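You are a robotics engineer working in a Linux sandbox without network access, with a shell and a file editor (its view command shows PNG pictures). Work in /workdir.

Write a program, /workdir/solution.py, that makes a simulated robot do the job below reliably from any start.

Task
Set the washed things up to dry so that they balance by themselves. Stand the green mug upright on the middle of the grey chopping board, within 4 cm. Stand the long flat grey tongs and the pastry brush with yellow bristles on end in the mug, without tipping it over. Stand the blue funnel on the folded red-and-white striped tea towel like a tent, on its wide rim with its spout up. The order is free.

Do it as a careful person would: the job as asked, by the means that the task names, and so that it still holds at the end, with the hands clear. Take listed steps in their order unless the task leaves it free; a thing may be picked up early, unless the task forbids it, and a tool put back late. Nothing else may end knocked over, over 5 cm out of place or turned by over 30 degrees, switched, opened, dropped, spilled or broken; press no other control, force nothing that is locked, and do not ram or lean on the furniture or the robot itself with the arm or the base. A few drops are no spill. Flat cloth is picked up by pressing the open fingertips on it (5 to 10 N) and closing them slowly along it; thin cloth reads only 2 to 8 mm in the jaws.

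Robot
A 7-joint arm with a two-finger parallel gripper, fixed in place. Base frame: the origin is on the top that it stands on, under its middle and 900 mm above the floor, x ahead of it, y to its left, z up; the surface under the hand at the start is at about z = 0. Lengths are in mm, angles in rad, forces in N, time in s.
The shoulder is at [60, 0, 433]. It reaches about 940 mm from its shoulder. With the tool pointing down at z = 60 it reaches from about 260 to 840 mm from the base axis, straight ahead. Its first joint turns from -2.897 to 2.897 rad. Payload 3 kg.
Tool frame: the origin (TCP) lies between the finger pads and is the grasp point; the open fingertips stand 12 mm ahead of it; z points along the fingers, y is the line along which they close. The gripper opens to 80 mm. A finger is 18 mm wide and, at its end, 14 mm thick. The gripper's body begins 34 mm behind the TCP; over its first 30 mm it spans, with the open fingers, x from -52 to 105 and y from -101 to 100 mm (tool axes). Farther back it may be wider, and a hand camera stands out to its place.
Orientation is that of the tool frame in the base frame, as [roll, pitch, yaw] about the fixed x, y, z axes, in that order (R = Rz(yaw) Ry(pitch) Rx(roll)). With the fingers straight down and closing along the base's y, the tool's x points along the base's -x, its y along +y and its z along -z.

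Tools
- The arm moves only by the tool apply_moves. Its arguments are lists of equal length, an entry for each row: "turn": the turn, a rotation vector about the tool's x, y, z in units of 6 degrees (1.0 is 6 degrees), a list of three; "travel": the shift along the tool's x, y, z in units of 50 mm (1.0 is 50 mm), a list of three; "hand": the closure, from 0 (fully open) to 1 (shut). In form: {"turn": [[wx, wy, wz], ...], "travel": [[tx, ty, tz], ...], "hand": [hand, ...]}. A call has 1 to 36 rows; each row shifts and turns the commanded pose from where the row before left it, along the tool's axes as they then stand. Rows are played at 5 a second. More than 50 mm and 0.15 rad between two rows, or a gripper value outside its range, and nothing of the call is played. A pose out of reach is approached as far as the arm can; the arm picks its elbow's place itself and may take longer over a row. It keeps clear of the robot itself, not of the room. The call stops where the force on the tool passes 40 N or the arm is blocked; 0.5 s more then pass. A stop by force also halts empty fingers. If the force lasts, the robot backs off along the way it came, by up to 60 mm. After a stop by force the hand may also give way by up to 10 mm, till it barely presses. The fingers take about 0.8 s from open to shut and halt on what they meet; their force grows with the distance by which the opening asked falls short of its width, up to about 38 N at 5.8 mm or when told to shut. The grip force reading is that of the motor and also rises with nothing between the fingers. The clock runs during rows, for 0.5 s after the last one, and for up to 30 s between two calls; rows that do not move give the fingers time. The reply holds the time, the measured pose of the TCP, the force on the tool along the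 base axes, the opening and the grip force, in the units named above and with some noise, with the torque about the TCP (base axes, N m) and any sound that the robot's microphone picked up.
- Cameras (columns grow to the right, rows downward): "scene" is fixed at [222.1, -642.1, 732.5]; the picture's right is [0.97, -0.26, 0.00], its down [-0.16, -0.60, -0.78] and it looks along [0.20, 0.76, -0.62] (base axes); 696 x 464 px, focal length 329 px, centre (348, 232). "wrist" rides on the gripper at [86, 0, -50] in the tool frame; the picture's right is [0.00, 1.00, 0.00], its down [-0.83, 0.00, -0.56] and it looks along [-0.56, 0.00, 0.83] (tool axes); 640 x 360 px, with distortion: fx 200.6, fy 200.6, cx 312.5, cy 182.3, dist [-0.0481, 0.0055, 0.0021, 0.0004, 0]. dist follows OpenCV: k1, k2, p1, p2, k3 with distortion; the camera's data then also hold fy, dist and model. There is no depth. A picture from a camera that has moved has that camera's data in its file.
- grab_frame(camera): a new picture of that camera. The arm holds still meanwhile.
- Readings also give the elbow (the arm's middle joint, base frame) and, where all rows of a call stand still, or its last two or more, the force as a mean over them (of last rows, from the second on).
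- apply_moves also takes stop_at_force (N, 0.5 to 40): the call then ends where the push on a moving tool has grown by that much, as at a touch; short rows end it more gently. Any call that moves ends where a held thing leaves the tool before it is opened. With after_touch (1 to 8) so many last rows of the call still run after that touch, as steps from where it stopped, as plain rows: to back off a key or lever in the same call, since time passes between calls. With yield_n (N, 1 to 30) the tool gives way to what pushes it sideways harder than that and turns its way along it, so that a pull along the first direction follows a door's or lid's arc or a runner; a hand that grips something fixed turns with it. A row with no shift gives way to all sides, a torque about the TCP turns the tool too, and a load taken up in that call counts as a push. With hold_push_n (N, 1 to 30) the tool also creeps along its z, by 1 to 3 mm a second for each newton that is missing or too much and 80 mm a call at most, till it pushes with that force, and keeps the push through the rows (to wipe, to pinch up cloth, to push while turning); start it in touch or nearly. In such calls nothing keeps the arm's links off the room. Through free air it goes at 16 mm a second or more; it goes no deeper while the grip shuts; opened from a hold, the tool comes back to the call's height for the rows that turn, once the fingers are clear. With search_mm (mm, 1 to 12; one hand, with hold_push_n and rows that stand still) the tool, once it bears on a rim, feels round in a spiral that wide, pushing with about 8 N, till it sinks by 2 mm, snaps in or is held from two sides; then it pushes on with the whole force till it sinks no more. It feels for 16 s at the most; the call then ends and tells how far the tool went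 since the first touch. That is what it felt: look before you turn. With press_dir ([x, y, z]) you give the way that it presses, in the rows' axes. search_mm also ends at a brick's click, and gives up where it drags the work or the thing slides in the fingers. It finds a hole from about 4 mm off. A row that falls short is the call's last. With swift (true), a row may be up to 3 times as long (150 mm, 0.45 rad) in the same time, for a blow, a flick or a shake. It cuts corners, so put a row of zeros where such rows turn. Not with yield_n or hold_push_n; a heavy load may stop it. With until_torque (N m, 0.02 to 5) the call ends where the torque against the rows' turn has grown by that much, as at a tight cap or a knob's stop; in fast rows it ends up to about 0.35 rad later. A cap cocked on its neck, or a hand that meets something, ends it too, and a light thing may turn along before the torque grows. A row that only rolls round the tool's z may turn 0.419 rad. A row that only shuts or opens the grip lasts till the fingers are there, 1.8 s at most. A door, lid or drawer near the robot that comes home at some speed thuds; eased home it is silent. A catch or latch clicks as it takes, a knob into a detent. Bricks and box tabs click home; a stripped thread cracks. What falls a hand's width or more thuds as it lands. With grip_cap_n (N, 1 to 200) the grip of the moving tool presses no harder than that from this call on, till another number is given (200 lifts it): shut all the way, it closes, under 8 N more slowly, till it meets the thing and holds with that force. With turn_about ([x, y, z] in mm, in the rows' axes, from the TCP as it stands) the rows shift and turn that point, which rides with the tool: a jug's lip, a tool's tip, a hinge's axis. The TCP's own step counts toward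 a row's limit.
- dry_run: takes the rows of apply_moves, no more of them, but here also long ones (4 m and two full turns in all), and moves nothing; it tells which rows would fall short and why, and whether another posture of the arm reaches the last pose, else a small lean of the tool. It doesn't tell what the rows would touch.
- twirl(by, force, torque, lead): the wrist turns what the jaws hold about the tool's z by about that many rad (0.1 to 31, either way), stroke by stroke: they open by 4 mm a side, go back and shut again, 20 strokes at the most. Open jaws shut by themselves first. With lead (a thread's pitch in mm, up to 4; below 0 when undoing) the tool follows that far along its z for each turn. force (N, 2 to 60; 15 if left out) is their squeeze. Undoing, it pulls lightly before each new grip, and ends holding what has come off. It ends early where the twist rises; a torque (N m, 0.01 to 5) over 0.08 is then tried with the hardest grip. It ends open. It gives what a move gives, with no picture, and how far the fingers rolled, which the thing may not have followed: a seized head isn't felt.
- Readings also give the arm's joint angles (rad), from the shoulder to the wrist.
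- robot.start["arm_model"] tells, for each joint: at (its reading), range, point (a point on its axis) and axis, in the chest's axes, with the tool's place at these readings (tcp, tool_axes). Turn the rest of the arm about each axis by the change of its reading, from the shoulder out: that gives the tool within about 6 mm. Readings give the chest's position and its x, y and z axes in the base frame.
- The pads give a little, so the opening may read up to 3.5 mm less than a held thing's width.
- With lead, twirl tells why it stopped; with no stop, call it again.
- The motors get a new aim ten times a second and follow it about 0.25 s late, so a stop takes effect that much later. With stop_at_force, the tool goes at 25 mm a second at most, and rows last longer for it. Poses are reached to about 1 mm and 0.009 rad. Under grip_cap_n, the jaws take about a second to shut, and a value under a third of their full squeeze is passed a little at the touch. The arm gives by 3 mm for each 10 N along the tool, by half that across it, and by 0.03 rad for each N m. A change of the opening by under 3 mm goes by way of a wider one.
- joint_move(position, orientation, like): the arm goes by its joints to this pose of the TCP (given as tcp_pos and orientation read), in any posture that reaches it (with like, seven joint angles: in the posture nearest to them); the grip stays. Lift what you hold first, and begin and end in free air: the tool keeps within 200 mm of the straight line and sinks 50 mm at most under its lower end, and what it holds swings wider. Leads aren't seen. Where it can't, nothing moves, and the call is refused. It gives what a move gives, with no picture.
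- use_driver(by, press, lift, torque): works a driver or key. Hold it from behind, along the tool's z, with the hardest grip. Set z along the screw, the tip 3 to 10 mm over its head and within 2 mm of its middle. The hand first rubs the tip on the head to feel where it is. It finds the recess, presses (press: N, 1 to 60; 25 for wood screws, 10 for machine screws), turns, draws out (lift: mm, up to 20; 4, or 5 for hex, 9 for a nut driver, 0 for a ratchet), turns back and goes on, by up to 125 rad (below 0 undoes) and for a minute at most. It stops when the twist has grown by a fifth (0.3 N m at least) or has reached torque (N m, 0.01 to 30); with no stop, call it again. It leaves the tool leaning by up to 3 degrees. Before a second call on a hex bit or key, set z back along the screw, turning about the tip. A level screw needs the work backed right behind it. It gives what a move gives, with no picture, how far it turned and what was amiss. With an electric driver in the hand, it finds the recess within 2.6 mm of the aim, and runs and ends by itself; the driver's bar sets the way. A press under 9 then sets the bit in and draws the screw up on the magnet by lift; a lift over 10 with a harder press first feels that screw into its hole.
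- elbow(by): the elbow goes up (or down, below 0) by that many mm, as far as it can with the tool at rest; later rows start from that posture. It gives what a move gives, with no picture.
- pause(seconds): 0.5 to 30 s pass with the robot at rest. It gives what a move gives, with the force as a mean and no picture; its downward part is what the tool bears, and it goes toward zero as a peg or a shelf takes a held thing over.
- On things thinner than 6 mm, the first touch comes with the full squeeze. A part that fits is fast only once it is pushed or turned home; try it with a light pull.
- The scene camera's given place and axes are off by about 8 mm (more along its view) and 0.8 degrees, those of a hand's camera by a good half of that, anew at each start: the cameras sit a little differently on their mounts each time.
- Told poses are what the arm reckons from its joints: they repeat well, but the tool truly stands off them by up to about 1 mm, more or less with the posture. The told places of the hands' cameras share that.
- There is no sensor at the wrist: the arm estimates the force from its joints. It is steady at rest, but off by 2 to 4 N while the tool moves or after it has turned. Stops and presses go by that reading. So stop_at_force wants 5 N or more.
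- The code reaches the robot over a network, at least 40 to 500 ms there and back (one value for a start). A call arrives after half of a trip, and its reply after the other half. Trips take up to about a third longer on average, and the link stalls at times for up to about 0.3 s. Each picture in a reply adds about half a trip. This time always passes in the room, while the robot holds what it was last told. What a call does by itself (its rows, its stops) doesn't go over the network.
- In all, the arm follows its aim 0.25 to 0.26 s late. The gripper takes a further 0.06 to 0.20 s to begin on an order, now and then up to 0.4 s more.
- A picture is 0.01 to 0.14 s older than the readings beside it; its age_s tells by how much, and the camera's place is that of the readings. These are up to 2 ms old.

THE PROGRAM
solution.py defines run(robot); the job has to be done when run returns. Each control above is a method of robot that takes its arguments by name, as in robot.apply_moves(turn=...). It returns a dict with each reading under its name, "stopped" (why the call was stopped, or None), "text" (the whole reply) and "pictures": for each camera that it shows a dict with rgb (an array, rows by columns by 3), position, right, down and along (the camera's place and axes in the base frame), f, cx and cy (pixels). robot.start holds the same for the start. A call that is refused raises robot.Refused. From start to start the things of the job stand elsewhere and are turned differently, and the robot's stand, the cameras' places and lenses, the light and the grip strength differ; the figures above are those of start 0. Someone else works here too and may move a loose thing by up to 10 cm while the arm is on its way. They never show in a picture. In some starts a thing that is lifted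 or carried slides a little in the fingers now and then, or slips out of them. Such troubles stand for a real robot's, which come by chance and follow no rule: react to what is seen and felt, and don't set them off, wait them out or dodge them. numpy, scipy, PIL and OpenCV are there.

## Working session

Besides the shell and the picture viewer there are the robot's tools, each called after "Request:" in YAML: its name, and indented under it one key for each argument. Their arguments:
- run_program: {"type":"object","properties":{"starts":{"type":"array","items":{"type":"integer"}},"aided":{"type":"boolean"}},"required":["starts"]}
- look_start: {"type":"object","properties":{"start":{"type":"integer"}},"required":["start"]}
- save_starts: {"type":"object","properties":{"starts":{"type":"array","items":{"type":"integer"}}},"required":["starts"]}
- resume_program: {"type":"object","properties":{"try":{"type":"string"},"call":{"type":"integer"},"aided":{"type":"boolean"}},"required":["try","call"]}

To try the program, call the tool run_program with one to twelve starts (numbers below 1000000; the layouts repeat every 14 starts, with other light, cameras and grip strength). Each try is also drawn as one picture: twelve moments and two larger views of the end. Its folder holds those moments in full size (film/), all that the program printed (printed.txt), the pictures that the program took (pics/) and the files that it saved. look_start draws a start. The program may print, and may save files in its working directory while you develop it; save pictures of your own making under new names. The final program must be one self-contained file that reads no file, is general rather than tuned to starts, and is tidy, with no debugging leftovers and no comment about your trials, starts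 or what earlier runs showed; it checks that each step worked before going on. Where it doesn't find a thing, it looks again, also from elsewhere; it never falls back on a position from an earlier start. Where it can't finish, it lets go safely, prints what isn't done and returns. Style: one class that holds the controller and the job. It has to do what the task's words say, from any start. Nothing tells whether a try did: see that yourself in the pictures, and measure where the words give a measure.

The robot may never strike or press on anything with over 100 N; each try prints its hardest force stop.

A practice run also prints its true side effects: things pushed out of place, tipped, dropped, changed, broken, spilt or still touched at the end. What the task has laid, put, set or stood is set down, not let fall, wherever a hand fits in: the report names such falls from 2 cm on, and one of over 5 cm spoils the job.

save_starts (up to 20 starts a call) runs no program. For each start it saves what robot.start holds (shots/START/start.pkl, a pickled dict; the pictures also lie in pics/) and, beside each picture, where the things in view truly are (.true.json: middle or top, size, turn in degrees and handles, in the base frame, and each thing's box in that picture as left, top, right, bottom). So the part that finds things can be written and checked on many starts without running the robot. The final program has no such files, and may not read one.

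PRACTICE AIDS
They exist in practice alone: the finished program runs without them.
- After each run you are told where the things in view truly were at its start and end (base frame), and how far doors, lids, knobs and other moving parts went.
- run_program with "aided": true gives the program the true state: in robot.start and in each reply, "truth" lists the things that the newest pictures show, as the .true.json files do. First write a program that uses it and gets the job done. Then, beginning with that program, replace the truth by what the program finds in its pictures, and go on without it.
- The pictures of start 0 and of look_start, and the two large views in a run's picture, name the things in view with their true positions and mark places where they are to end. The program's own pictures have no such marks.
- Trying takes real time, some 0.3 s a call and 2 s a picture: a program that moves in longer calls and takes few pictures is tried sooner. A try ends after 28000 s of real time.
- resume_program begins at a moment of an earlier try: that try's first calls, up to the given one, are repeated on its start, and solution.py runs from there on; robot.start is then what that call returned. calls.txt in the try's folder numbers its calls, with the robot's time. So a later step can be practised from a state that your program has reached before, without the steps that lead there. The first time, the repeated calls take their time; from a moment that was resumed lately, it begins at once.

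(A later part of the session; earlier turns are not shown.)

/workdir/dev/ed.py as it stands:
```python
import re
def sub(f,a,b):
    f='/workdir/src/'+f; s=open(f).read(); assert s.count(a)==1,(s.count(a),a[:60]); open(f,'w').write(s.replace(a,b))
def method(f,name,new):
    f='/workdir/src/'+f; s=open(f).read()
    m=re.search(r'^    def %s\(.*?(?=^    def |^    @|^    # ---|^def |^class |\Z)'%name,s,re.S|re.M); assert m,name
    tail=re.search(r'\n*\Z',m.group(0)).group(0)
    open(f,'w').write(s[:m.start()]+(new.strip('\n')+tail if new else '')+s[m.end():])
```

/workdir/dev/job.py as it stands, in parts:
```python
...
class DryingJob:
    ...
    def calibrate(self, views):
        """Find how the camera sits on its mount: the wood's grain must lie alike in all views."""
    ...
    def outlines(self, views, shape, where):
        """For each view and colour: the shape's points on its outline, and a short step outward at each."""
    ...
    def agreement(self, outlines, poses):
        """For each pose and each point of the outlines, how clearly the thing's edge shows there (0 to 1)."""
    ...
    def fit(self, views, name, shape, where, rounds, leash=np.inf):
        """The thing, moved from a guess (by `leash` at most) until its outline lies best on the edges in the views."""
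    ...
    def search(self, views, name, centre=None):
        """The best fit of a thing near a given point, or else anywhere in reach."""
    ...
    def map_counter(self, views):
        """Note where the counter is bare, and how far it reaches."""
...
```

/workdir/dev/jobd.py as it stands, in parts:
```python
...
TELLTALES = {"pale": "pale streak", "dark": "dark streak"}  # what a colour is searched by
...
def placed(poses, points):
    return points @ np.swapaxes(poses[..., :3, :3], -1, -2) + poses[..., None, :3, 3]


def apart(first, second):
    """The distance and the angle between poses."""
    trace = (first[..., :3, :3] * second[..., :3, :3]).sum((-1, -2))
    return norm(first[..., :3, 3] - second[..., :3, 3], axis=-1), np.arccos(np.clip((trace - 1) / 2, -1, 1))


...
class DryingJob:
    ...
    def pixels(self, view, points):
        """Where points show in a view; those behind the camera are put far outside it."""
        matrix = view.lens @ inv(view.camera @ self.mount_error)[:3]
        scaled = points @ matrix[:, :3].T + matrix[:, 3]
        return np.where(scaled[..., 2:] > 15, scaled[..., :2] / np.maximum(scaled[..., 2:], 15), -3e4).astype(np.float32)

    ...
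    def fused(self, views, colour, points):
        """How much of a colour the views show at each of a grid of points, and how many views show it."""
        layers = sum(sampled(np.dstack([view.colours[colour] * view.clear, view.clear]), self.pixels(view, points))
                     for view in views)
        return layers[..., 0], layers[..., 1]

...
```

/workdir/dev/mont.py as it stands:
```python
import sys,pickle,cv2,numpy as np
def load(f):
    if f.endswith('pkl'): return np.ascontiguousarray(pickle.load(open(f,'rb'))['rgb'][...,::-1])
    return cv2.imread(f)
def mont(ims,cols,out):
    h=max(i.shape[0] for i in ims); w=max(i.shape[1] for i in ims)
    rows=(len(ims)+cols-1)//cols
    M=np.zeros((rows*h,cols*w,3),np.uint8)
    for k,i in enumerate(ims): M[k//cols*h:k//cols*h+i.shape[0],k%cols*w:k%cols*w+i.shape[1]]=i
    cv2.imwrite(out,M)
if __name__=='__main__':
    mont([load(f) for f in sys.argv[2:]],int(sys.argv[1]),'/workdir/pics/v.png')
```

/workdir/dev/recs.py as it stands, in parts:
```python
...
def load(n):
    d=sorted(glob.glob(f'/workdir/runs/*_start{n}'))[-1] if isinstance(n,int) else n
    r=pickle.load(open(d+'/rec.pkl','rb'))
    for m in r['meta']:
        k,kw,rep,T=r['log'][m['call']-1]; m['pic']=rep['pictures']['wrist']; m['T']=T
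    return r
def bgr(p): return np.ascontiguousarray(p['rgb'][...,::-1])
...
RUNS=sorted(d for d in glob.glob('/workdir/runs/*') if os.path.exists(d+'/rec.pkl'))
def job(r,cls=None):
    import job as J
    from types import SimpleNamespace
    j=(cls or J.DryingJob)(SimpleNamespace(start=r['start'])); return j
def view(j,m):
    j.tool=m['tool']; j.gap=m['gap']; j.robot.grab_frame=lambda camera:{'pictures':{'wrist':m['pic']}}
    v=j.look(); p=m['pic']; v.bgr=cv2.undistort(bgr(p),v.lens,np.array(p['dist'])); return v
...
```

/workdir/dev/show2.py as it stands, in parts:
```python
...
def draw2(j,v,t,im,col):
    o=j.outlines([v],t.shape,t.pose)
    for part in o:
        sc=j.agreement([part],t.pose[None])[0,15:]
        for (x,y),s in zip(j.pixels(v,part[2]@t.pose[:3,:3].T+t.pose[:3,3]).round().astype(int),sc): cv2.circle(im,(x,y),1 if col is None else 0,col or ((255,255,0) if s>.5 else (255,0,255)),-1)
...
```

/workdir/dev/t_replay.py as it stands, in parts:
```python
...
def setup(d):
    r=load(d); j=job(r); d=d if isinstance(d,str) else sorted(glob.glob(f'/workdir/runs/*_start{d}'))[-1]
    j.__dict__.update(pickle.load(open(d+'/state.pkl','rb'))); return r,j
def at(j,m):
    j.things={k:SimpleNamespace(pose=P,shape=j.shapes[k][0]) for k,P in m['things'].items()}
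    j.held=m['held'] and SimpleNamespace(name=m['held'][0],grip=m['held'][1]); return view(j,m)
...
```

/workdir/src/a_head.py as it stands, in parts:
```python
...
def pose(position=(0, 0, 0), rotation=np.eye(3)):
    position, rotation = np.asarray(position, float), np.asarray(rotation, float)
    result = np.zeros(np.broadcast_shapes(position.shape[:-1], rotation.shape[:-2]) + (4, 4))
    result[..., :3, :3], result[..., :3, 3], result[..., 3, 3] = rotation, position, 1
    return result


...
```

```bash
cd /workdir && cat src/c_see.py src/z_debug.py dev/recs.py dev/show2.py dev/t_replay.py dev/t_survey.py; cat build.sh
```

```text
    # ------------------------------------------------------------------ looking round

    def viewpoint(self, angle, radius, height, tilt, wrist=0.0):
        return pose(self.pivot + heading(angle) * radius + Z * height) @ downward(angle + np.pi - wrist, tilt)

    def viewpoints(self, point):
        """Three poses from which the hand's camera sees a point: from the right, the middle and the left."""
        offset = point - self.pivot
        reach = norm(offset[:2])
        radius = np.clip(reach, 400, 590)
        places = [(-140, radius), (0, radius - 130 if radius > 500 else radius + 90), (140, radius)]
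        return [self.viewpoint(bearing(offset) + side / out, out, 370, np.clip(0.5 - np.arctan2(reach - out, 400), 0, 0.45))
                for side, out in places]

    def look_from(self, tools):
        """Views from these poses, beginning at the nearer end, with the hand open."""
        self.opening, views = 80.0, []
        for tool in tools if apart(tools[0], self.tool)[0] < apart(tools[-1], self.tool)[0] else tools[::-1]:
            try:
                self.go(tool)
            except (RuntimeError, self.robot.Refused) as trouble:
                print(f"Looking from where the arm got to: {trouble}.")
            views.append(self.look())
        return views

    def find(self, views, name, centre=None):
        """Note where the views show a thing. Returns whether they do."""
        thing = self.search(views, name, centre)
        if thing.quality < LEAST_QUALITY[name]:
            return False
        self.things[name] = thing
        self.doubtful.discard(name)
        return True

    def survey(self):
        """Look over the counter for the things in doubt, from further places as long as one is missing."""
        self.play([pose(Z * max(0, 370 - self.tool[2, 3])) @ self.tool])
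        views, mapped = [], self.on_counter is not None
        for angles, radius, tilt in (((-0.65, 0.15, 0.95), 480, 0.45), ((-0.6, -0.1, 0.4, 0.9), 600, 0.25),
                                     ((-1.0, -0.2, 0.6, 1.4), 420, 0.55)):
            views += self.look_from([self.viewpoint(angle, radius, 380, tilt) for angle in angles])
            if self.on_counter is None:
                views += self.look_from([self.viewpoint(0.45, 520, 300, 0.35, wrist=-1.5)])
                views += self.look_from([self.viewpoint(0.45, 520, 215, 0.3, wrist=-2.9)])
            if not mapped:
                self.calibrate(views)
                self.map_counter(views)
            for name in self.shapes:
                if name in self.doubtful:
                    self.find(views, name)
            if not self.doubtful:
                break
        for name in self.doubtful:
            print(f"The {name} can't be found.")
            self.things.pop(name, None)
        self.doubtful.clear()
        if not mapped:
            self.map_clutter(views)

    def inspect(self, name):
        """Look at the place of a thing in doubt, and at the others in doubt there; if need be, everywhere."""
        centre = self.things[name].pose[:3, 3]
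        views = self.look_from(self.viewpoints(centre))
        names = [other for other in self.shapes
                 if other in self.doubtful and norm((self.things[other].pose[:3, 3] - centre)[:2]) < 150]
        if not all([self.find(views, other, centre) for other in names]):
            self.survey()

    def confirm(self, view, name):
        """Whether a view bears out where a thing lies; small errors are put right."""
        thing = self.things[name]
        seen, _ = self.refit(view, name)
        if seen.quality < LEAST_QUALITY[name] or apart(seen.pose, thing.pose)[0] > 20:
            self.doubtful.add(name)
            return False
        thing.pose = nudged(thing.pose, (seen.pose - thing.pose)[:3, 3] * [1, 1, 0],
                            Z * bearing(seen.pose[:3, :3] @ thing.pose[0, :3]))
        return True

    def check_grip(self):
        """Look whether the held thing has slid or turned in the fingers, and note how. Returns the view."""
        view, name = self.look(), self.held.name
        seen, moved = self.refit(view, name)
        if moved and seen.quality > 0.55:
            self.things[name].pose, self.held.grip = seen.pose, inv(self.tool) @ seen.pose
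        return view



# ---------------------------------------------------------------- development only
import pickle, time, traceback
def true_pose(name, T):
    key={'mug':'mug','funnel':'funnel','tongs':'grey tongs','brush':'yellow pastry brush','board':'grey chopping board','towel':'folded tea towel'}[name]
    t=T.get(key)
    if t is None or 'yaw' not in t: return None
    c=np.array(t['centre']); a=np.radians(t['yaw'])
    if name in MATS: return pose(c*[1,1,0])@turned(Z,a)
    if name=='mug': return pose(c-heading(a)*18.5-Z*47.8)@turned(Z,a)
    if name=='funnel': return pose(c-heading(a)*10-Z*62.7)@turned(Z,a)
    span=t['foot_top_z'][1]-t['foot_top_z'][0]
    if span<45: return pose(c)@turned(Z,a)@turned(X,np.pi/2 if span>28 and name=='tongs' else 0.)
    el=np.arcsin(min(1,(span-6)/2/HALF_LENGTH[name]))
    m=true_pose('mug',T)[:3,3]
    opts=[pose(c)@turned(Z,a)@turned(Y,s*el) for s in (1,-1)]
    return min(opts,key=lambda P:norm((c-np.sign(P[2,0])*HALF_LENGTH[name]*P[:3,0]-m)[:2]))
class Spy:
    def __init__(s,robot): s.r=robot; s.start=robot.start; s.Refused=robot.Refused; s.T={}; s.n=0; s.clock=0; s.log=[]; s.note(robot.start); s.job=None; s.k=0
    def note(s,rep):
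        s.clock=rep.get('clock',s.clock); s.fresh=[]
        for th in rep.get('truth') or []:
            if 'centre' in th: s.T[th['name']]=th; s.fresh.append(th['name'])
    def __getattr__(s,k):
        def f(**kw):
            rep=getattr(s.r,k)(**kw); s.n+=1; s.note(rep)
            s.log.append((k,kw,{a:b for a,b in rep.items() if a not in('truth','text')},dict(s.T)))
            if k=='joint_move' or (rep.get('stopped') and 'as much' not in rep['stopped']): s.job.say(k,rep.get('stopped'))
            return rep
        return f
class Debug(DryingJob):
    def say(s,*a): s.out.write(f'[{s.robot.n} {s.robot.clock:.0f}s] '+' '.join(str(x) for x in a)+'\n'); s.out.flush()
    def __init__(s,robot):
        s.out=open('log.txt','w'); s.meta=[]; np.set_printoptions(suppress=True,precision=2,linewidth=200)
        super().__init__(Spy(robot)); s.robot.job=s
    def tr(s,name):
        key={'tongs':'grey tongs','brush':'yellow pastry brush','board':'grey chopping board','towel':'folded tea towel'}.get(name,name)
        t=s.robot.T.get(key); return '' if not t else ' '.join(str(t.get(k)) for k in('centre','yaw','tilt','foot_top_z')).replace('.0','')
    def look(s):
        v=super().look()
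        s.meta.append(dict(call=s.robot.n,tool=s.tool,gap=s.gap,held=s.held and (s.held.name,s.held.grip.copy()),things={k:t.pose.copy() for k,t in s.things.items()},why=[f.name for f in traceback.extract_stack()][-6:-1]))
        if s.held and s.robot.T:
            P=s.things[s.held.name].pose; c=placed(P,np.array([{'mug':[18.5,0,47.5],'funnel':[10,0,62.5]}.get(s.held.name,[0,0,0])]))[0]
            s.say('  held',s.held.name,'gap',s.gap,'model',c.round(),round(np.degrees(bearing(P[:3,0]))),round(np.degrees(np.arccos(abs(P[2,2])))),'true',s.tr(s.held.name))
        return v
    def plan(s,name,g,c):
        t=time.process_time(); p=super().plan(name,g,c)
        if p is None: s.say('plan',name,None,len(g))
        else:
            a=s.things[name].pose@p.grasp; b=p.goal@p.grasp
            s.say('plan',name,'cost %.1f'%p.cost,'at',p.grasp[:3,3].round(),'tilt %.2f -> %.2f'%(np.arccos(-a[2,2]-1e-9*np.sign(-a[2,2])),np.arccos(-b[2,2]*.999999)),'wrist %.1f -> %.1f'%(s.wrist_angle(a),s.wrist_angle(b)),'axis',p.goal[:3,0],'cpu %.1f'%(time.process_time()-t))
        return p
    def release(s):
        n=s.held.name; s.say('release',n,'lowest %.1f'%s.cloud(n)[:,2].min(),'q',s.joints); super().release()
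    def inspect(s,name):
        was=set(s.doubtful); r=super().inspect(name)
        for n in [n for n in s.shapes if n in was-s.doubtful]:
            t=s.things.get(n)
            s.say('  seen',n,*((t.pose[:3,3].round(),t.pose[:3,0],'q %.2f'%getattr(t,'quality',0)) if t else ['LOST']),'done' if n not in MATS and s.is_done(n) else '','true',s.tr(n))
        return r
    def refit(s,view,name):
        P=s.things[name].pose; f,mv=super().refit(view,name); d,a=apart(P,f.pose)
        s.say('  refit',name,'q %.2f n %d d %.0f a %.0f'%(f.quality,f.length,d,np.degrees(a)),'MOVED'*mv); return f,mv
    def transfer(s,name):
        try: super().transfer(name)
        except Exception as e: s.say('TROUBLE',repr(e),s.tool[:3,3].round(),'gap',s.gap,'q',s.joints); raise
    def run(s):
        try: super().run()
        except Exception: s.say(traceback.format_exc()); raise
        finally:
            s.say('END',{n:bool(s.is_done(n)) for n in ('funnel','mug',*RODS)})
            pickle.dump(dict(start=s.robot.start,log=s.robot.log,meta=s.meta),open('rec.pkl','wb'))
class Aided(Debug):
    def find_all(s,views):
        for n in s.shapes:
            if s.held and s.held.name==n: continue
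            P=true_pose(n,s.robot.T)
            if P is not None: s.things[n]=SimpleNamespace(pose=P,shape=s.shapes[n][int(n=='tongs' and abs(P[2,1])>.9)])
        g=np.array(list(product(range(150,800,10),range(-200,450,10),[0.]))); s.counter=g
    def confirm(s,name,view):
        P=true_pose(name,s.robot.T); ok=apart(P,s.things[name].pose)[0]<20
        if ok: s.things[name].pose=P
        return ok
    def check_grip(s,view): s.robot.grab_frame(camera='scene')
class Worst(Aided):
    def leanings(s,name):
        P,c=super().leanings(name); d=bearing(P[:,:3,0]*P[:,2:3,0])-bearing(s.things['mug'].pose[:3,0])
        k=np.cos(d)>.8; return P[k],c[k]-c[k].min()
def run(robot):
    MODE(robot).run()
import pickle,glob,numpy as np,cv2,sys
sys.path.insert(0,'/workdir/dev')
from mont import mont
def load(n):
    d=sorted(glob.glob(f'/workdir/runs/*_start{n}'))[-1] if isinstance(n,int) else n
    r=pickle.load(open(d+'/rec.pkl','rb'))
    for m in r['meta']:
        k,kw,rep,T=r['log'][m['call']-1]; m['pic']=rep['pictures']['wrist']; m['T']=T
    return r
def bgr(p): return np.ascontiguousarray(p['rgb'][...,::-1])
import os
RUNS=sorted(d for d in glob.glob('/workdir/runs/*') if os.path.exists(d+'/rec.pkl'))
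def job(r,cls=None):
    import job as J
    from types import SimpleNamespace
    j=(cls or J.DryingJob)(SimpleNamespace(start=r['start'])); return j
def view(j,m):
    j.tool=m['tool']; j.gap=m['gap']; j.robot.grab_frame=lambda camera:{'pictures':{'wrist':m['pic']}}
    v=j.look(); p=m['pic']; v.bgr=cv2.undistort(bgr(p),v.lens,np.array(p['dist'])); return v
def evid(j,v):
    c=v.colours; o=np.zeros((360,640,3),np.float32)
    for k,col in dict(wood=(20,40,70),grey=(90,90,90),streak=(160,160,160),blue=(255,0,0),green=(0,255,0),yellow=(0,255,255),striped=(0,0,255),slate=(60,30,0)).items(): o+=c[k][...,None]*np.array(col,np.float32)
    o=np.clip(o,0,255).astype(np.uint8); u=j.unscreened(v)
    cv2.drawContours(o,cv2.findContours((u<.5).astype(np.uint8),cv2.RETR_LIST,1)[0],-1,(255,0,255),1)
    return o
def draw(j,v,things):
    im=v.bgr.copy(); v.clear=np.ones((360,640),np.float32)
    for t in things:
        for _,c,p,s in j.outlines([v],t.shape,t.pose):
            for x,y in j.pixels(v,p@t.pose[:3,:3].T+t.pose[:3,3]).round().astype(int): cv2.circle(im,(x,y),0,(255,255,0),-1)
    return im
def err(name,t,T):
    from jobd import true_pose,bearing,wrapped
    P=true_pose(name,T)
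    if P is None: return np.full(4,np.nan)
    d=t.pose[:3,3]-P[:3,3]
    if name in('tongs','brush'):
        return np.r_[d@P[:3,:3],np.degrees(np.arccos(np.clip(t.pose[:3,0]@P[:3,0],-1,1)))]
    a=np.degrees(wrapped(bearing(t.pose[:3,0])-bearing(P[:3,0])))
    return np.r_[d,(a+45)%90-45 if name in('board','towel') else a]
def fmt(e): return '(%s)'%' '.join('%.0f'%x for x in e)
import sys; sys.path.insert(0,'dev')
from t_replay import *
def draw2(j,v,t,im,col):
    o=j.outlines([v],t.shape,t.pose)
    for part in o:
        sc=j.agreement([part],t.pose[None])[0,15:]
        for (x,y),s in zip(j.pixels(v,part[2]@t.pose[:3,:3].T+t.pose[:3,3]).round().astype(int),sc): cv2.circle(im,(x,y),1 if col is None else 0,col or ((255,255,0) if s>.5 else (255,0,255)),-1)
if __name__=='__main__':
  ims=[]
  for a in sys.argv[1:]:
    d,i,n=a.split(':'); r,j=setup(int(d)); m=r['meta'][int(i)]; v=at(j,m); f=j.refit(v,n)[0]; im=v.bgr.copy()
    draw2(j,v,j.things[n],im,(0,0,0)); draw2(j,v,f,im,None); ims.append(im[:,130:500])
  mont(ims,min(4,len(ims)),'pics/v.png')
import sys,time; sys.path.insert(0,'dev')
from recs import *
from jobd import true_pose,SimpleNamespace,RODS,inv,Rotation
from multiprocessing import Pool
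cv2.setNumThreads(1)
def setup(d):
    r=load(d); j=job(r); d=d if isinstance(d,str) else sorted(glob.glob(f'/workdir/runs/*_start{d}'))[-1]
    j.__dict__.update(pickle.load(open(d+'/state.pkl','rb'))); return r,j
def at(j,m):
    j.things={k:SimpleNamespace(pose=P,shape=j.shapes[k][0]) for k,P in m['things'].items()}
    j.held=m['held'] and SimpleNamespace(name=m['held'][0],grip=m['held'][1]); return view(j,m)
def one(d):
    r,j=setup(d); s=d.split('start')[-1]+':'; M=r['meta']; mode=sys.argv[1]; Q=[]
    for i,m in enumerate(M):
        if mode=='hover' and m['why'][-1]=='pick':
            v=at(j,m); n=min(('mug','funnel',*RODS),key=lambda n:np.linalg.norm((m['things'][n]-m['tool'])[:2,3]))
            f,mv=j.refit(v,n); e=err(n,f,m['T'])
            if mv or f.quality<.6 or abs(e[:2]).max()>3: s+=' %d%s %.2f%s%s'%(i,n[:3],f.quality,fmt(e),'!'*mv)
        if mode=='held' and m['held']:
            v=at(j,m); n=m['held'][0]; f0=(j.screen([v],n),j.fit([v],n,j.things[n].shape,j.things[n].pose,0))[1]; f,mv=j.refit(v,n)
            D=inv(j.things[n].pose)@f.pose; e=np.r_[D[:3,3],np.degrees(np.arccos(min(1,D[0,0] if n in RODS else D[2,2])))]
            if mv or f.quality<.6: s+=' %d%s %.2f%s%s'%(i,n[:3],f.quality,fmt(e),'!'*mv)
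            b={'mug':'board','funnel':'towel'}.get(n,'mug')
            if np.linalg.norm((j.things[b].pose-j.things[n].pose)[:2,3])<90: f,mv=j.refit(v,b); s+=' [%s %.2f %d%s]'%(b[:2],f.quality,f.length,'!'*mv)
        if mode=='inspect' and 'inspect' in m['why'] and (i+1==len(M) or 'inspect' not in M[i+1]['why']):
            vs=[at(j,x) for x in M[i-2:i+1] if x['why']==m['why']]; T=m['T']
            for n in ('funnel','mug','brush','tongs'):
                P=true_pose(n,T)
                if np.linalg.norm((P-(m['tool']+M[i-1]['tool'])/2)[:2,3])>190 : continue
                f=j.things[n]=j.search(vs,n,j.things[n].pose[:3,3]); e=err(n,f,T)
                if f.quality<.5 or abs(e).max()>7: s+=' %d%s%s %.2f%s'%(i,n[:3],'^' if abs(P[2,0])>.5 else '',f.quality,fmt(e))
    return s
if __name__=='__main__':
    with Pool(2) as p: R=p.map(one,[d for d in RUNS if len(sys.argv)<3 or any(d.endswith('start'+a) or '/'+a+'_' in d for a in sys.argv[2:])],1)
    print('\n'.join(R).replace('-0 ','0 '))
import sys,time; sys.path.insert(0,'dev')
from recs import *
from multiprocessing import Pool
cv2.setNumThreads(1)
def topview(j):
    im=np.zeros((340,240,3),np.uint8); im[j.on_counter>0]=(40,40,40); ix=lambda P:(np.clip((P[:,1]+800)//5,0,339).astype(int),np.clip((P[:,0]+100)//5,0,239).astype(int))
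    im[ix(j.counter)]=(40,80,130)
    for p in j.clutter:
        y,x=ix(p[None]); im[y[0]-1:y[0]+2,x[0]-1:x[0]+2]=cv2.applyColorMap(np.uint8([[p[2]]]),cv2.COLORMAP_JET)
    for n in j.things: im[ix(j.cloud(n))]=255
    return cv2.resize(im,None,fx=1.5,fy=1.5)
def one(d):
    r=load(d); j=job(r); t=time.time(); k=[i for i,m in enumerate(r['meta']) if 'survey' not in m['why']]; k=k[0] if k else len(r['meta'])
    vs=[view(j,m) for m in r['meta'][:k]]; j.calibrate(vs); j.map_counter(vs); s=d.split('/')[-1]; E=[]
    for n in ('board','towel','funnel','mug','brush','tongs'):
        f=j.things[n]=j.search(vs,n); e=err(n,f,r['meta'][k-1]['T']); E.append(np.r_[e,f.quality])
        if f.quality<.6 or abs(e).max()>4: s+=' %s %.2f %s'%(n[:3],f.quality,fmt(e))
    j.map_clutter(vs)
    pickle.dump(dict(mount_error=j.mount_error,on_counter=j.on_counter,counter=j.counter,clutter=j.clutter),open(d+'/state.pkl','wb'))
    return s+' %d %.0fs'%([f.shape is x for x in j.shapes[n]].index(True),time.time()-t),E,topview(j)
if __name__=='__main__':
    with Pool(2) as p: R=p.map(one,[d for d in RUNS if len(sys.argv)<2 or any(d.endswith('start'+a) or '/'+a+'_' in d for a in sys.argv[1:])],1)
    print('; '.join(r[0] for r in R))
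    print(np.nanmedian(abs(np.array([r[1] for r in R])),0).round(2).tolist())
    mont([r[2] for r in R[:8]],4,'pics/v.png')
#!/bin/bash
cd /workdir
cat src/a_head.py src/b_motion.py src/c_pictures.py src/c_find.py src/c_see.py src/d_job.py > dev/job.py
sed "s/MODE(robot)/${1:-Debug}(robot)/" src/z_debug.py | cat dev/job.py - > dev/jobd.py
if [ "$1" = final ]; then cp dev/job.py solution.py; else cp dev/jobd.py solution.py; fi
```

```bash
cd /workdir && export OMP_NUM_THREADS=1 && python dev/t_survey.py 009 && python - <<'E'
import sys; sys.path.insert(0,'dev')
from recs import *
r=load(155)
for i,m in enumerate(r['meta']): print(i,m['call'],m['why'][-2:],m['held'] and m['held'][0],end=' | ')
E
```

```text
009_start154 tow 0.55 (2 -1 0 -0) ton 0.58 (-4 3 0 178) 0 8s; 009_start155 fun 0.59 (-1 -0 -0 -4) ton 0.71 (2 0 0 180) 0 8s; 009_start156 0 8s; 009_start157 0 9s; 009_start158 tow 0.79 (-3 4 0 0) 0 8s; 009_start159 0 9s; 009_start160 0 8s
[[0.27, 0.58, 0.0, 0.12, 0.9], [1.34, 0.81, 0.0, 0.31, 0.7], [0.53, 0.42, 0.3, 1.25, 0.68], [0.44, 1.07, 0.2, 0.97, 0.8], [1.4, 0.6, 0.2, 1.24, 0.88], [0.85, 0.92, 0.01, 0.44, 0.84]]
0 3 ['survey', 'look_from'] None | 1 5 ['survey', 'look_from'] None | 2 7 ['survey', 'look_from'] None | 3 9 ['survey', 'look_from'] None | 4 11 ['survey', 'look_from'] None | 5 13 ['transfer', 'pick'] None | 6 19 ['put', 'check_grip'] funnel | 7 21 ['put', 'check_grip'] funnel | 8 24 ['put', 'check_grip'] funnel | 9 30 ['inspect', 'look_from'] None | 10 32 ['inspect', 'look_from'] None | 11 34 ['inspect', 'look_from'] None | 12 36 ['transfer', 'pick'] None | 13 42 ['put', 'check_grip'] mug | 14 44 ['put', 'check_grip'] mug | 15 47 ['put', 'check_grip'] mug | 16 53 ['inspect', 'look_from'] None | 17 55 ['inspect', 'look_from'] None | 18 57 ['inspect', 'look_from']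 None | 19 59 ['transfer', 'pick'] None | 20 61 ['inspect', 'look_from'] None | 21 63 ['inspect', 'look_from'] None | 22 65 ['inspect', 'look_from'] None | 23 67 ['transfer', 'pick'] None | 24 69 ['inspect', 'look_from'] None | 25 71 ['inspect', 'look_from'] None | 26 73 ['inspect', 'look_from'] None | 27 75 ['transfer', 'pick'] None | 28 77 ['inspect', 'look_from'] None | 29 79 ['inspect', 'look_from'] None | 30 81 ['inspect', 'look_from'] None | 31 83 ['transfer', 'pick'] None | 32 85 ['inspect', 'look_from'] None | 33 87 ['inspect', 'look_from'] None | 34 89 ['inspect', 'look_from'] None | 35 91 ['transfer', 'pick'] None | 36 93 ['inspect', 'look_from'] None | 37 95 ['inspect', 'look_from'] None | 38 97 ['inspect', 'look_from'] None | 39 100 ['survey', 'look_from'] None | 40 102 ['survey', 'look_from'] None | 41 104 ['survey', 'look_from'] None | 42 106 ['inspect', 'look_from'] None | 43 108 ['inspect', 'look_from'] None | 44 110 ['inspect', 'look_from'] None | 45 112 ['inspect', 'look_from'] None | 46 114 ['inspect', 'look_from'] None | 47 116 ['inspect', 'look_from'] None | 48 118 ['inspect', 'look_from'] None | 49 120 ['inspect', 'look_from'] None | 50 122 ['inspect', 'look_from'] None | 51 125 ['transfer', 'pick'] None | 52 127 ['inspect', 'look_from'] None | 53 129 ['inspect', 'look_from'] None | 54 131 ['inspect', 'look_from'] None | 55 133 ['transfer', 'pick'] None | 56 135 ['inspect', 'look_from'] None | 57 137 ['inspect', 'look_from'] None | 58 139 ['inspect', 'look_from'] None | 59 141 ['transfer', 'pick'] None | 60 147 ['put', 'check_grip'] brush | 61 149 ['put', 'check_grip'] brush | 62 152 ['put', 'check_grip'] brush | 63 158 ['inspect', 'look_from'] None | 64 160 ['inspect', 'look_from'] None | 65 162 ['inspect', 'look_from'] None | 66 164 ['transfer', 'pick']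 None | 67 170 ['put', 'check_grip'] brush | 68 172 ['put', 'check_grip'] brush | 69 175 ['put', 'check_grip'] brush | 70 181 ['inspect', 'look_from'] None | 71 183 ['inspect', 'look_from'] None | 72 185 ['inspect', 'look_from'] None | 
```

```bash
cd /workdir && export OMP_NUM_THREADS=1 && cat > dev/show4.py <<'E'
import sys; sys.path.insert(0,'dev')
from t_replay import *
ims=[]
for a in sys.argv[2:]:
    d,i=a.split(':'); r,j=setup(int(d)); v=at(j,r['meta'][int(i)])
    ims+=[v.bgr]+[cv2.cvtColor((v.colours[c]*255).astype(np.uint8),cv2.COLOR_GRAY2BGR) for c in sys.argv[1].split(',') if c]
mont(ims,2,'pics/v.png')
E
python dev/show4.py dark 155:19 155:21 155:33
```

```text
(no output)
```

View /workdir/pics/v.png

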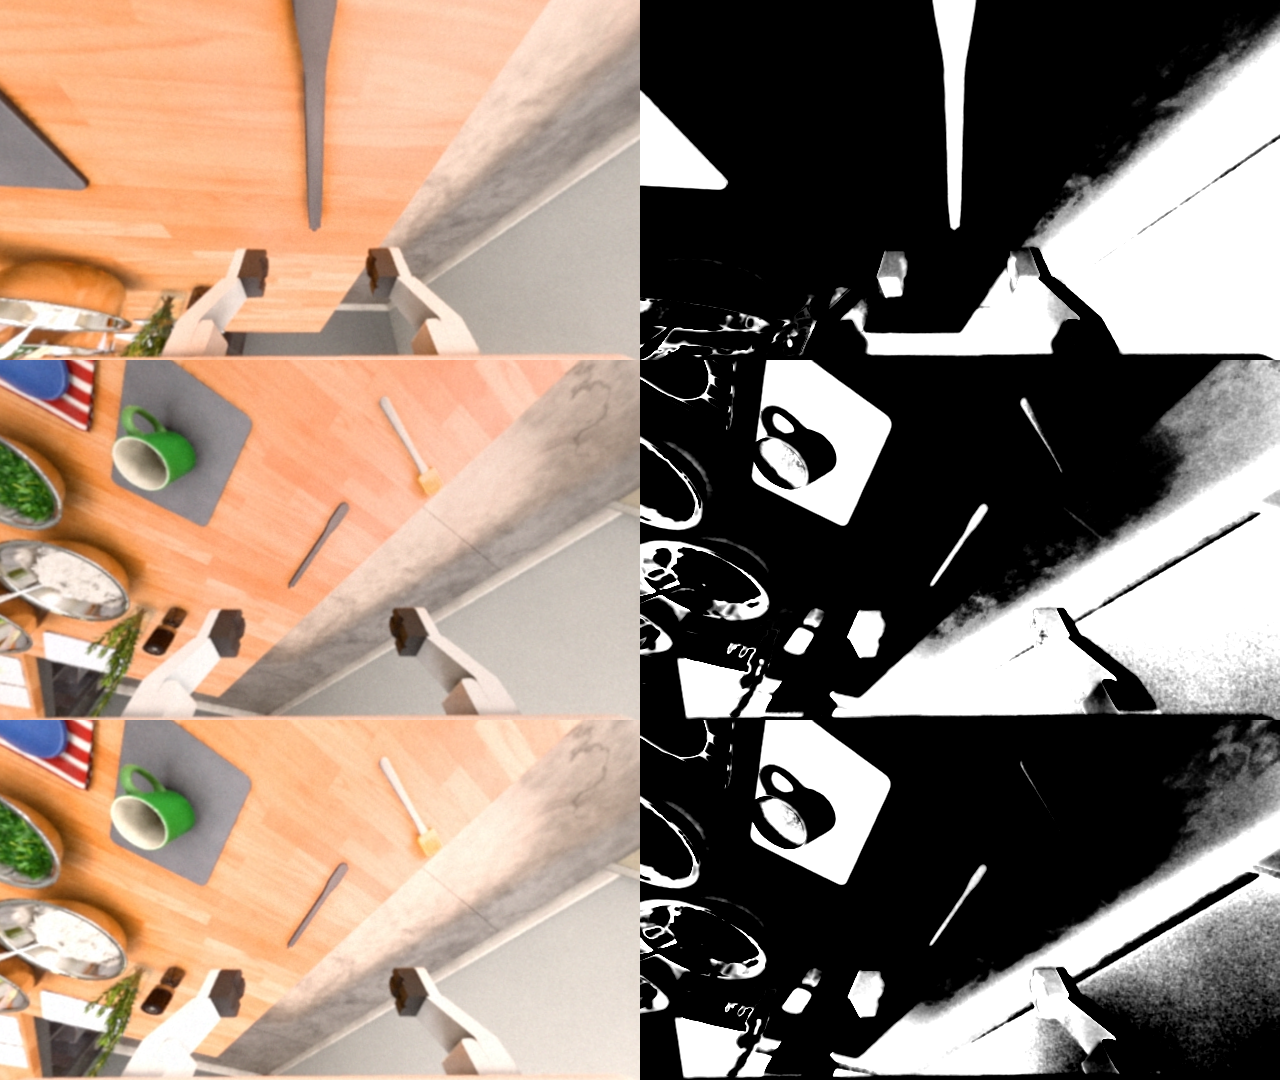

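```bash
cd /workdir && export OMP_NUM_THREADS=1 && python - <<'E'
import sys; sys.path.insert(0,'dev')
from recs import *
np.set_printoptions(suppress=True,precision=2)
r=load(155)
m=r['meta'][19]
for k,P in m['things'].items(): print(k,P[:3,3].round(),P[:3,0])
print([ (k,t['centre'],t.get('yaw')) for k,t in m['T'].items() if 'tongs' in k or 'brush' in k])
j=job(r); vs=[view(j,m) for m in r['meta'][:5]]; j.calibrate(vs); j.map_counter(vs)
for seed in range(6):
    j.random=np.random.default_rng(seed); j.things={}
    f=j.search(vs,'brush'); print(f.pose[:3,3].round(),f.quality,f.length)
from types import SimpleNamespace
f=j.fit(vs,'brush',j.shapes['brush'][0],m['things']['brush'],2); print(f.pose[:3,3].round(),f.quality,f.length)
for part in j.outlines(vs,f.shape,f.pose): print(part[1],len(part[2]),j.agreement([part],f.pose[None])[0,15:].mean().round(2),end='; ')
E
python dev/show4.py yellow 155:1 155:2 155:3
```

```text
board [571.  40.   0.] [ 1.   -0.01  0.  ]
towel [ 548. -180.    0.] [-1. -0.  0.]
mug [568.  39.   8.] [-0.78 -0.63  0.  ]
funnel [ 549. -180.   16.] [-0.82 -0.58  0.  ]
tongs [616. 394.   7.] [-0.99 -0.11  0.  ]
brush [640. 400.   5.] [0.99 0.11 0.02]
[('grey tongs', [614.0, 393.0, 7.0], 6.0), ('yellow pastry brush', [307.0, 411.0, 5.0], 77.0), ('sprung leg of the tongs', [611.0, 393.0, 13.0], None)]
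[639. 399.   6.] 0.6357584997118503 341
[308. 412.   5.] 0.6522456790277794 283
[308. 412.   5.] 0.6523015833771887 282
[308. 412.   5.] 0.6523669648862688 282
[640. 400.   5.] 0.6351525128241463 337
[640. 400.   6.] 0.6353075787001619 339
[640. 400.   5.] 0.6335061566589141 337
yellow 9 0.19; pale 51 0.63; pale 41 0.88; pale 22 0.68; yellow 30 0.0; pale 55 0.89; yellow 18 0.0; pale 96 0.83; 
```

View /workdir/pics/v.png

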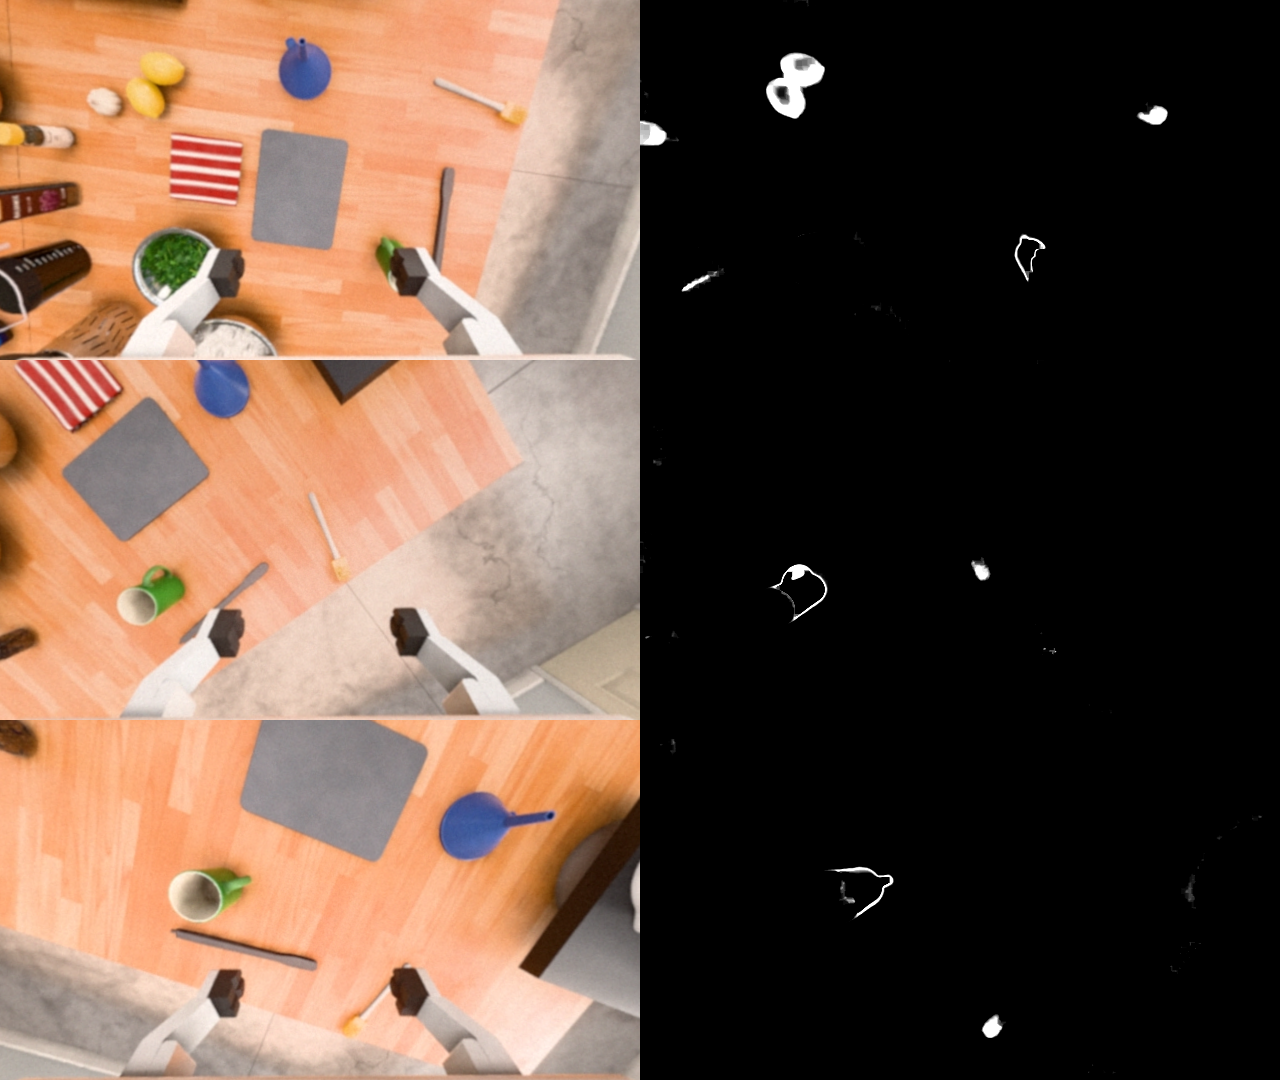

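```bash
cd /workdir && export OMP_NUM_THREADS=1 && python - <<'E'
import sys; sys.path.insert(0,'dev')
from ed import *
method('src/c_find.py','best_covering','''    def covering(self, views, shape, poses, telltales):
        """For each colour of a shape and each pose, the share of that part which the views show in its colour."""
        sums = [np.sum(self.fused(views, telltales.get(colour, colour), placed(poses, core)), axis=2) / len(core)
                for colour, core in shape.cores.items()]
        return np.array([shown / np.maximum(seen + 0.3, 2) for shown, seen in sums])

    def best_covering(self, views, shape, poses, count, spacing):
        """A few of the poses, well apart, in which the shape covers most of its own colours."""
        scores = np.hstack([(self.covering(views, shape, part, TELLTALES) + 0.1).prod(0)
                            for part in np.array_split(poses, len(poses) // 4000 + 1)])
        poses, chosen = poses[np.argsort(scores)[::-1]], []
        while len(poses) and len(chosen) < count:
            chosen.append(poses[0])
            poses = poses[apart(poses, poses[0])[0] > spacing]
        return chosen
''')
E
./build.sh Debug
cat > dev/t_false.py <<'E'
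import sys; sys.path.insert(0,'dev')
from t_replay import *
from show2 import draw2
from jobd import placed
def one(d):
    r,j=setup(d); M=r['meta']; k=[i for i,m in enumerate(M) if 'survey' not in m['why']]; k=k[0] if k else len(M)
    vs=[view(j,m) for m in M[:k]]; out={}
    for n in ('board','towel','funnel','mug','brush','tongs'):
        f=j.search(vs,n); c=j.covering(vs,f.shape,f.pose[None],{}).min()
        keep=[v.screens for v in vs]; big=[np.vstack([placed(f.pose,p)+o for o in ([8,8,0],[-8,8,0],[8,-8,0],[-8,-8,0])]) for _,p in f.shape.pieces]
        for v in vs: v.screens=v.screens+big
        g=j.search(vs,n); cg=j.covering(vs,g.shape,g.pose[None],{}).min()
        o=j.outlines(vs,g.shape,g.pose); crop=np.zeros((160,160,3),np.uint8)
        if o:
            v=max(o,key=lambda p:len(p[2]))[0]; im=v.bgr.copy(); draw2(j,v,g,im,(255,255,0)); x,y=j.pixels(v,g.pose[:3,3]); crop=cv2.getRectSubPix(im,(160,160),(float(np.clip(x,80,560)),float(np.clip(y,80,280))))
            cv2.putText(crop,'%s %s %.2f'%(d.split('start')[-1],n[:3],g.quality),(2,12),0,.45,(255,0,0),1)
        for v,s in zip(vs,keep): v.screens=s
        j.things[n]=f; out[n]=(f.quality,c,f.length,g.quality,cg,g.length,crop,g.pose[:2,3].round())
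    return out
if __name__=='__main__':
    with Pool(2) as p: R=p.map(one,RUNS,1)
    for n in R[0]:
        A=np.array([r[n][:6] for r in R]); print(n,'true q,c,n min',A[:,:3].min(0).round(2),'false top',[(*A[i,3:].round(2).tolist(),R[i][n][7].tolist()) for i in np.argsort(-A[:,3])[:4]])
    C=sorted([r[n] for r in R for n in r],key=lambda x:-x[3])[:24]; mont([c[6] for c in C],8,'pics/v.png')
E
time python dev/t_false.py
```

```text
Traceback (most recent call last):
  File "<stdin>", line 3, in <module>
  File "/workdir/dev/ed.py", line 5, in method
    f='/workdir/src/'+f; s=open(f).read()
                           ~~~~^^^
FileNotFoundError: [Errno 2] No such file or directory: '/workdir/src/src/c_find.py'
multiprocessing.pool.RemoteTraceback: 
"""
Traceback (most recent call last):
  File "/workdir/dev/t_false.py", line 9, in one
    f=j.search(vs,n); c=j.covering(vs,f.shape,f.pose[None],{}).min()
                        ^^^^^^^^^^
AttributeError: 'DryingJob' object has no attribute 'covering'. Did you mean: 'opening'?
"""

The above exception was the direct cause of the following exception:

Traceback (most recent call last):
  File "/workdir/dev/t_false.py", line 21, in <module>
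    with Pool(2) as p: R=p.map(one,RUNS,1)
                         ~~~~~^^^^^^^^^^^^
AttributeError: 'DryingJob' object has no attribute 'covering'

real	0m13.474s
user	0m24.324s
sys	0m1.068s
```

View /workdir/pics/v.png

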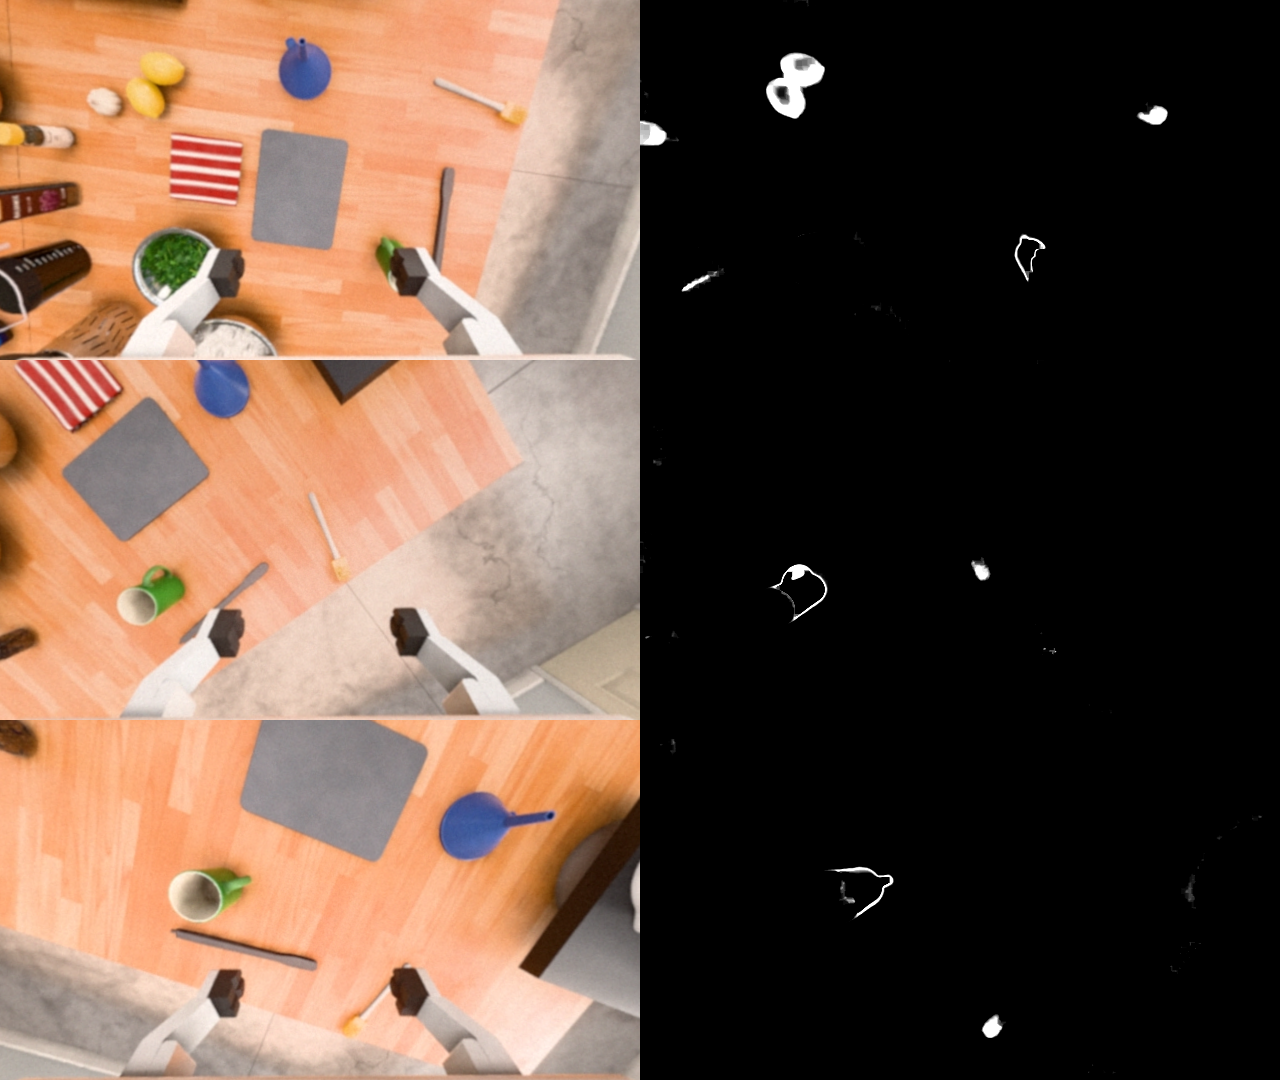

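```bash
cd /workdir && export OMP_NUM_THREADS=1 && python - <<'E'
import sys; sys.path.insert(0,'dev')
from ed import *
method('c_find.py','best_covering','''    def covering(self, views, shape, poses, telltales):
        """For each colour of a shape and each pose, the share of that part which the views show in its colour."""
        sums = [np.sum(self.fused(views, telltales.get(colour, colour), placed(poses, core)), axis=2) / len(core)
                for colour, core in shape.cores.items()]
        return np.array([shown / np.maximum(seen + 0.3, 2) for shown, seen in sums])

    def best_covering(self, views, shape, poses, count, spacing):
        """A few of the poses, well apart, in which the shape covers most of its own colours."""
        scores = np.hstack([(self.covering(views, shape, part, TELLTALES) + 0.1).prod(0)
                            for part in np.array_split(poses, len(poses) // 4000 + 1)])
        poses, chosen = poses[np.argsort(scores)[::-1]], []
        while len(poses) and len(chosen) < count:
            chosen.append(poses[0])
            poses = poses[apart(poses, poses[0])[0] > spacing]
        return chosen
''')
E
./build.sh Debug; time python dev/t_false.py
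```

```text
board true q,c,n min [  0.79   0.89 386.  ] false top [(0.38, 0.91, 378.0, [552.0, 677.0]), (0.36, 0.93, 535.0, [546.0, 528.0]), (0.35, 0.91, 393.0, [551.0, 680.0]), (0.34, 0.5, 125.0, [-111.0, -525.0])]
towel true q,c,n min [  0.55   0.83 181.  ] false top [(0.31, 0.12, 52.0, [19.0, -888.0]), (0.31, 0.13, 40.0, [603.0, -736.0]), (0.2, 0.13, 87.0, [579.0, -653.0]), (0.19, 0.12, 81.0, [53.0, -820.0])]
funnel true q,c,n min [  0.59   0.81 291.  ] false top [(0.34, 0.14, 33.0, [1109.0, -701.0]), (0.33, 0.02, 42.0, [1058.0, -689.0]), (0.3, 0.17, 30.0, [1138.0, -593.0]), (0.25, 0.16, 60.0, [1054.0, -661.0])]
mug true q,c,n min [ 0.68  0.33 91.  ] false top [(0.44, 0.28, 67.0, [785.0, -204.0]), (0.41, 0.12, 79.0, [393.0, -652.0]), (0.39, 0.28, 67.0, [399.0, -731.0]), (0.33, 0.45, 192.0, [754.0, -177.0])]
brush true q,c,n min [6.30e-01 3.00e-02 2.48e+02] false top [(0.65, 0.49, 283.0, [308.0, 412.0]), (0.63, 0.0, 282.0, [800.0, 327.0]), (0.6, 0.0, 234.0, [800.0, 324.0]), (0.57, 0.0, 231.0, [194.0, 488.0])]
tongs true q,c,n min [  0.58   0.48 197.  ] false top [(0.71, 0.48, 189.0, [67.0, -667.0]), (0.7, 0.48, 186.0, [63.0, -668.0]), (0.69, 0.44, 191.0, [63.0, -673.0]), (0.66, 0.35, 125.0, [833.0, -630.0])]
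real	2m29.186s
user	4m43.416s
sys	0m1.463s
```

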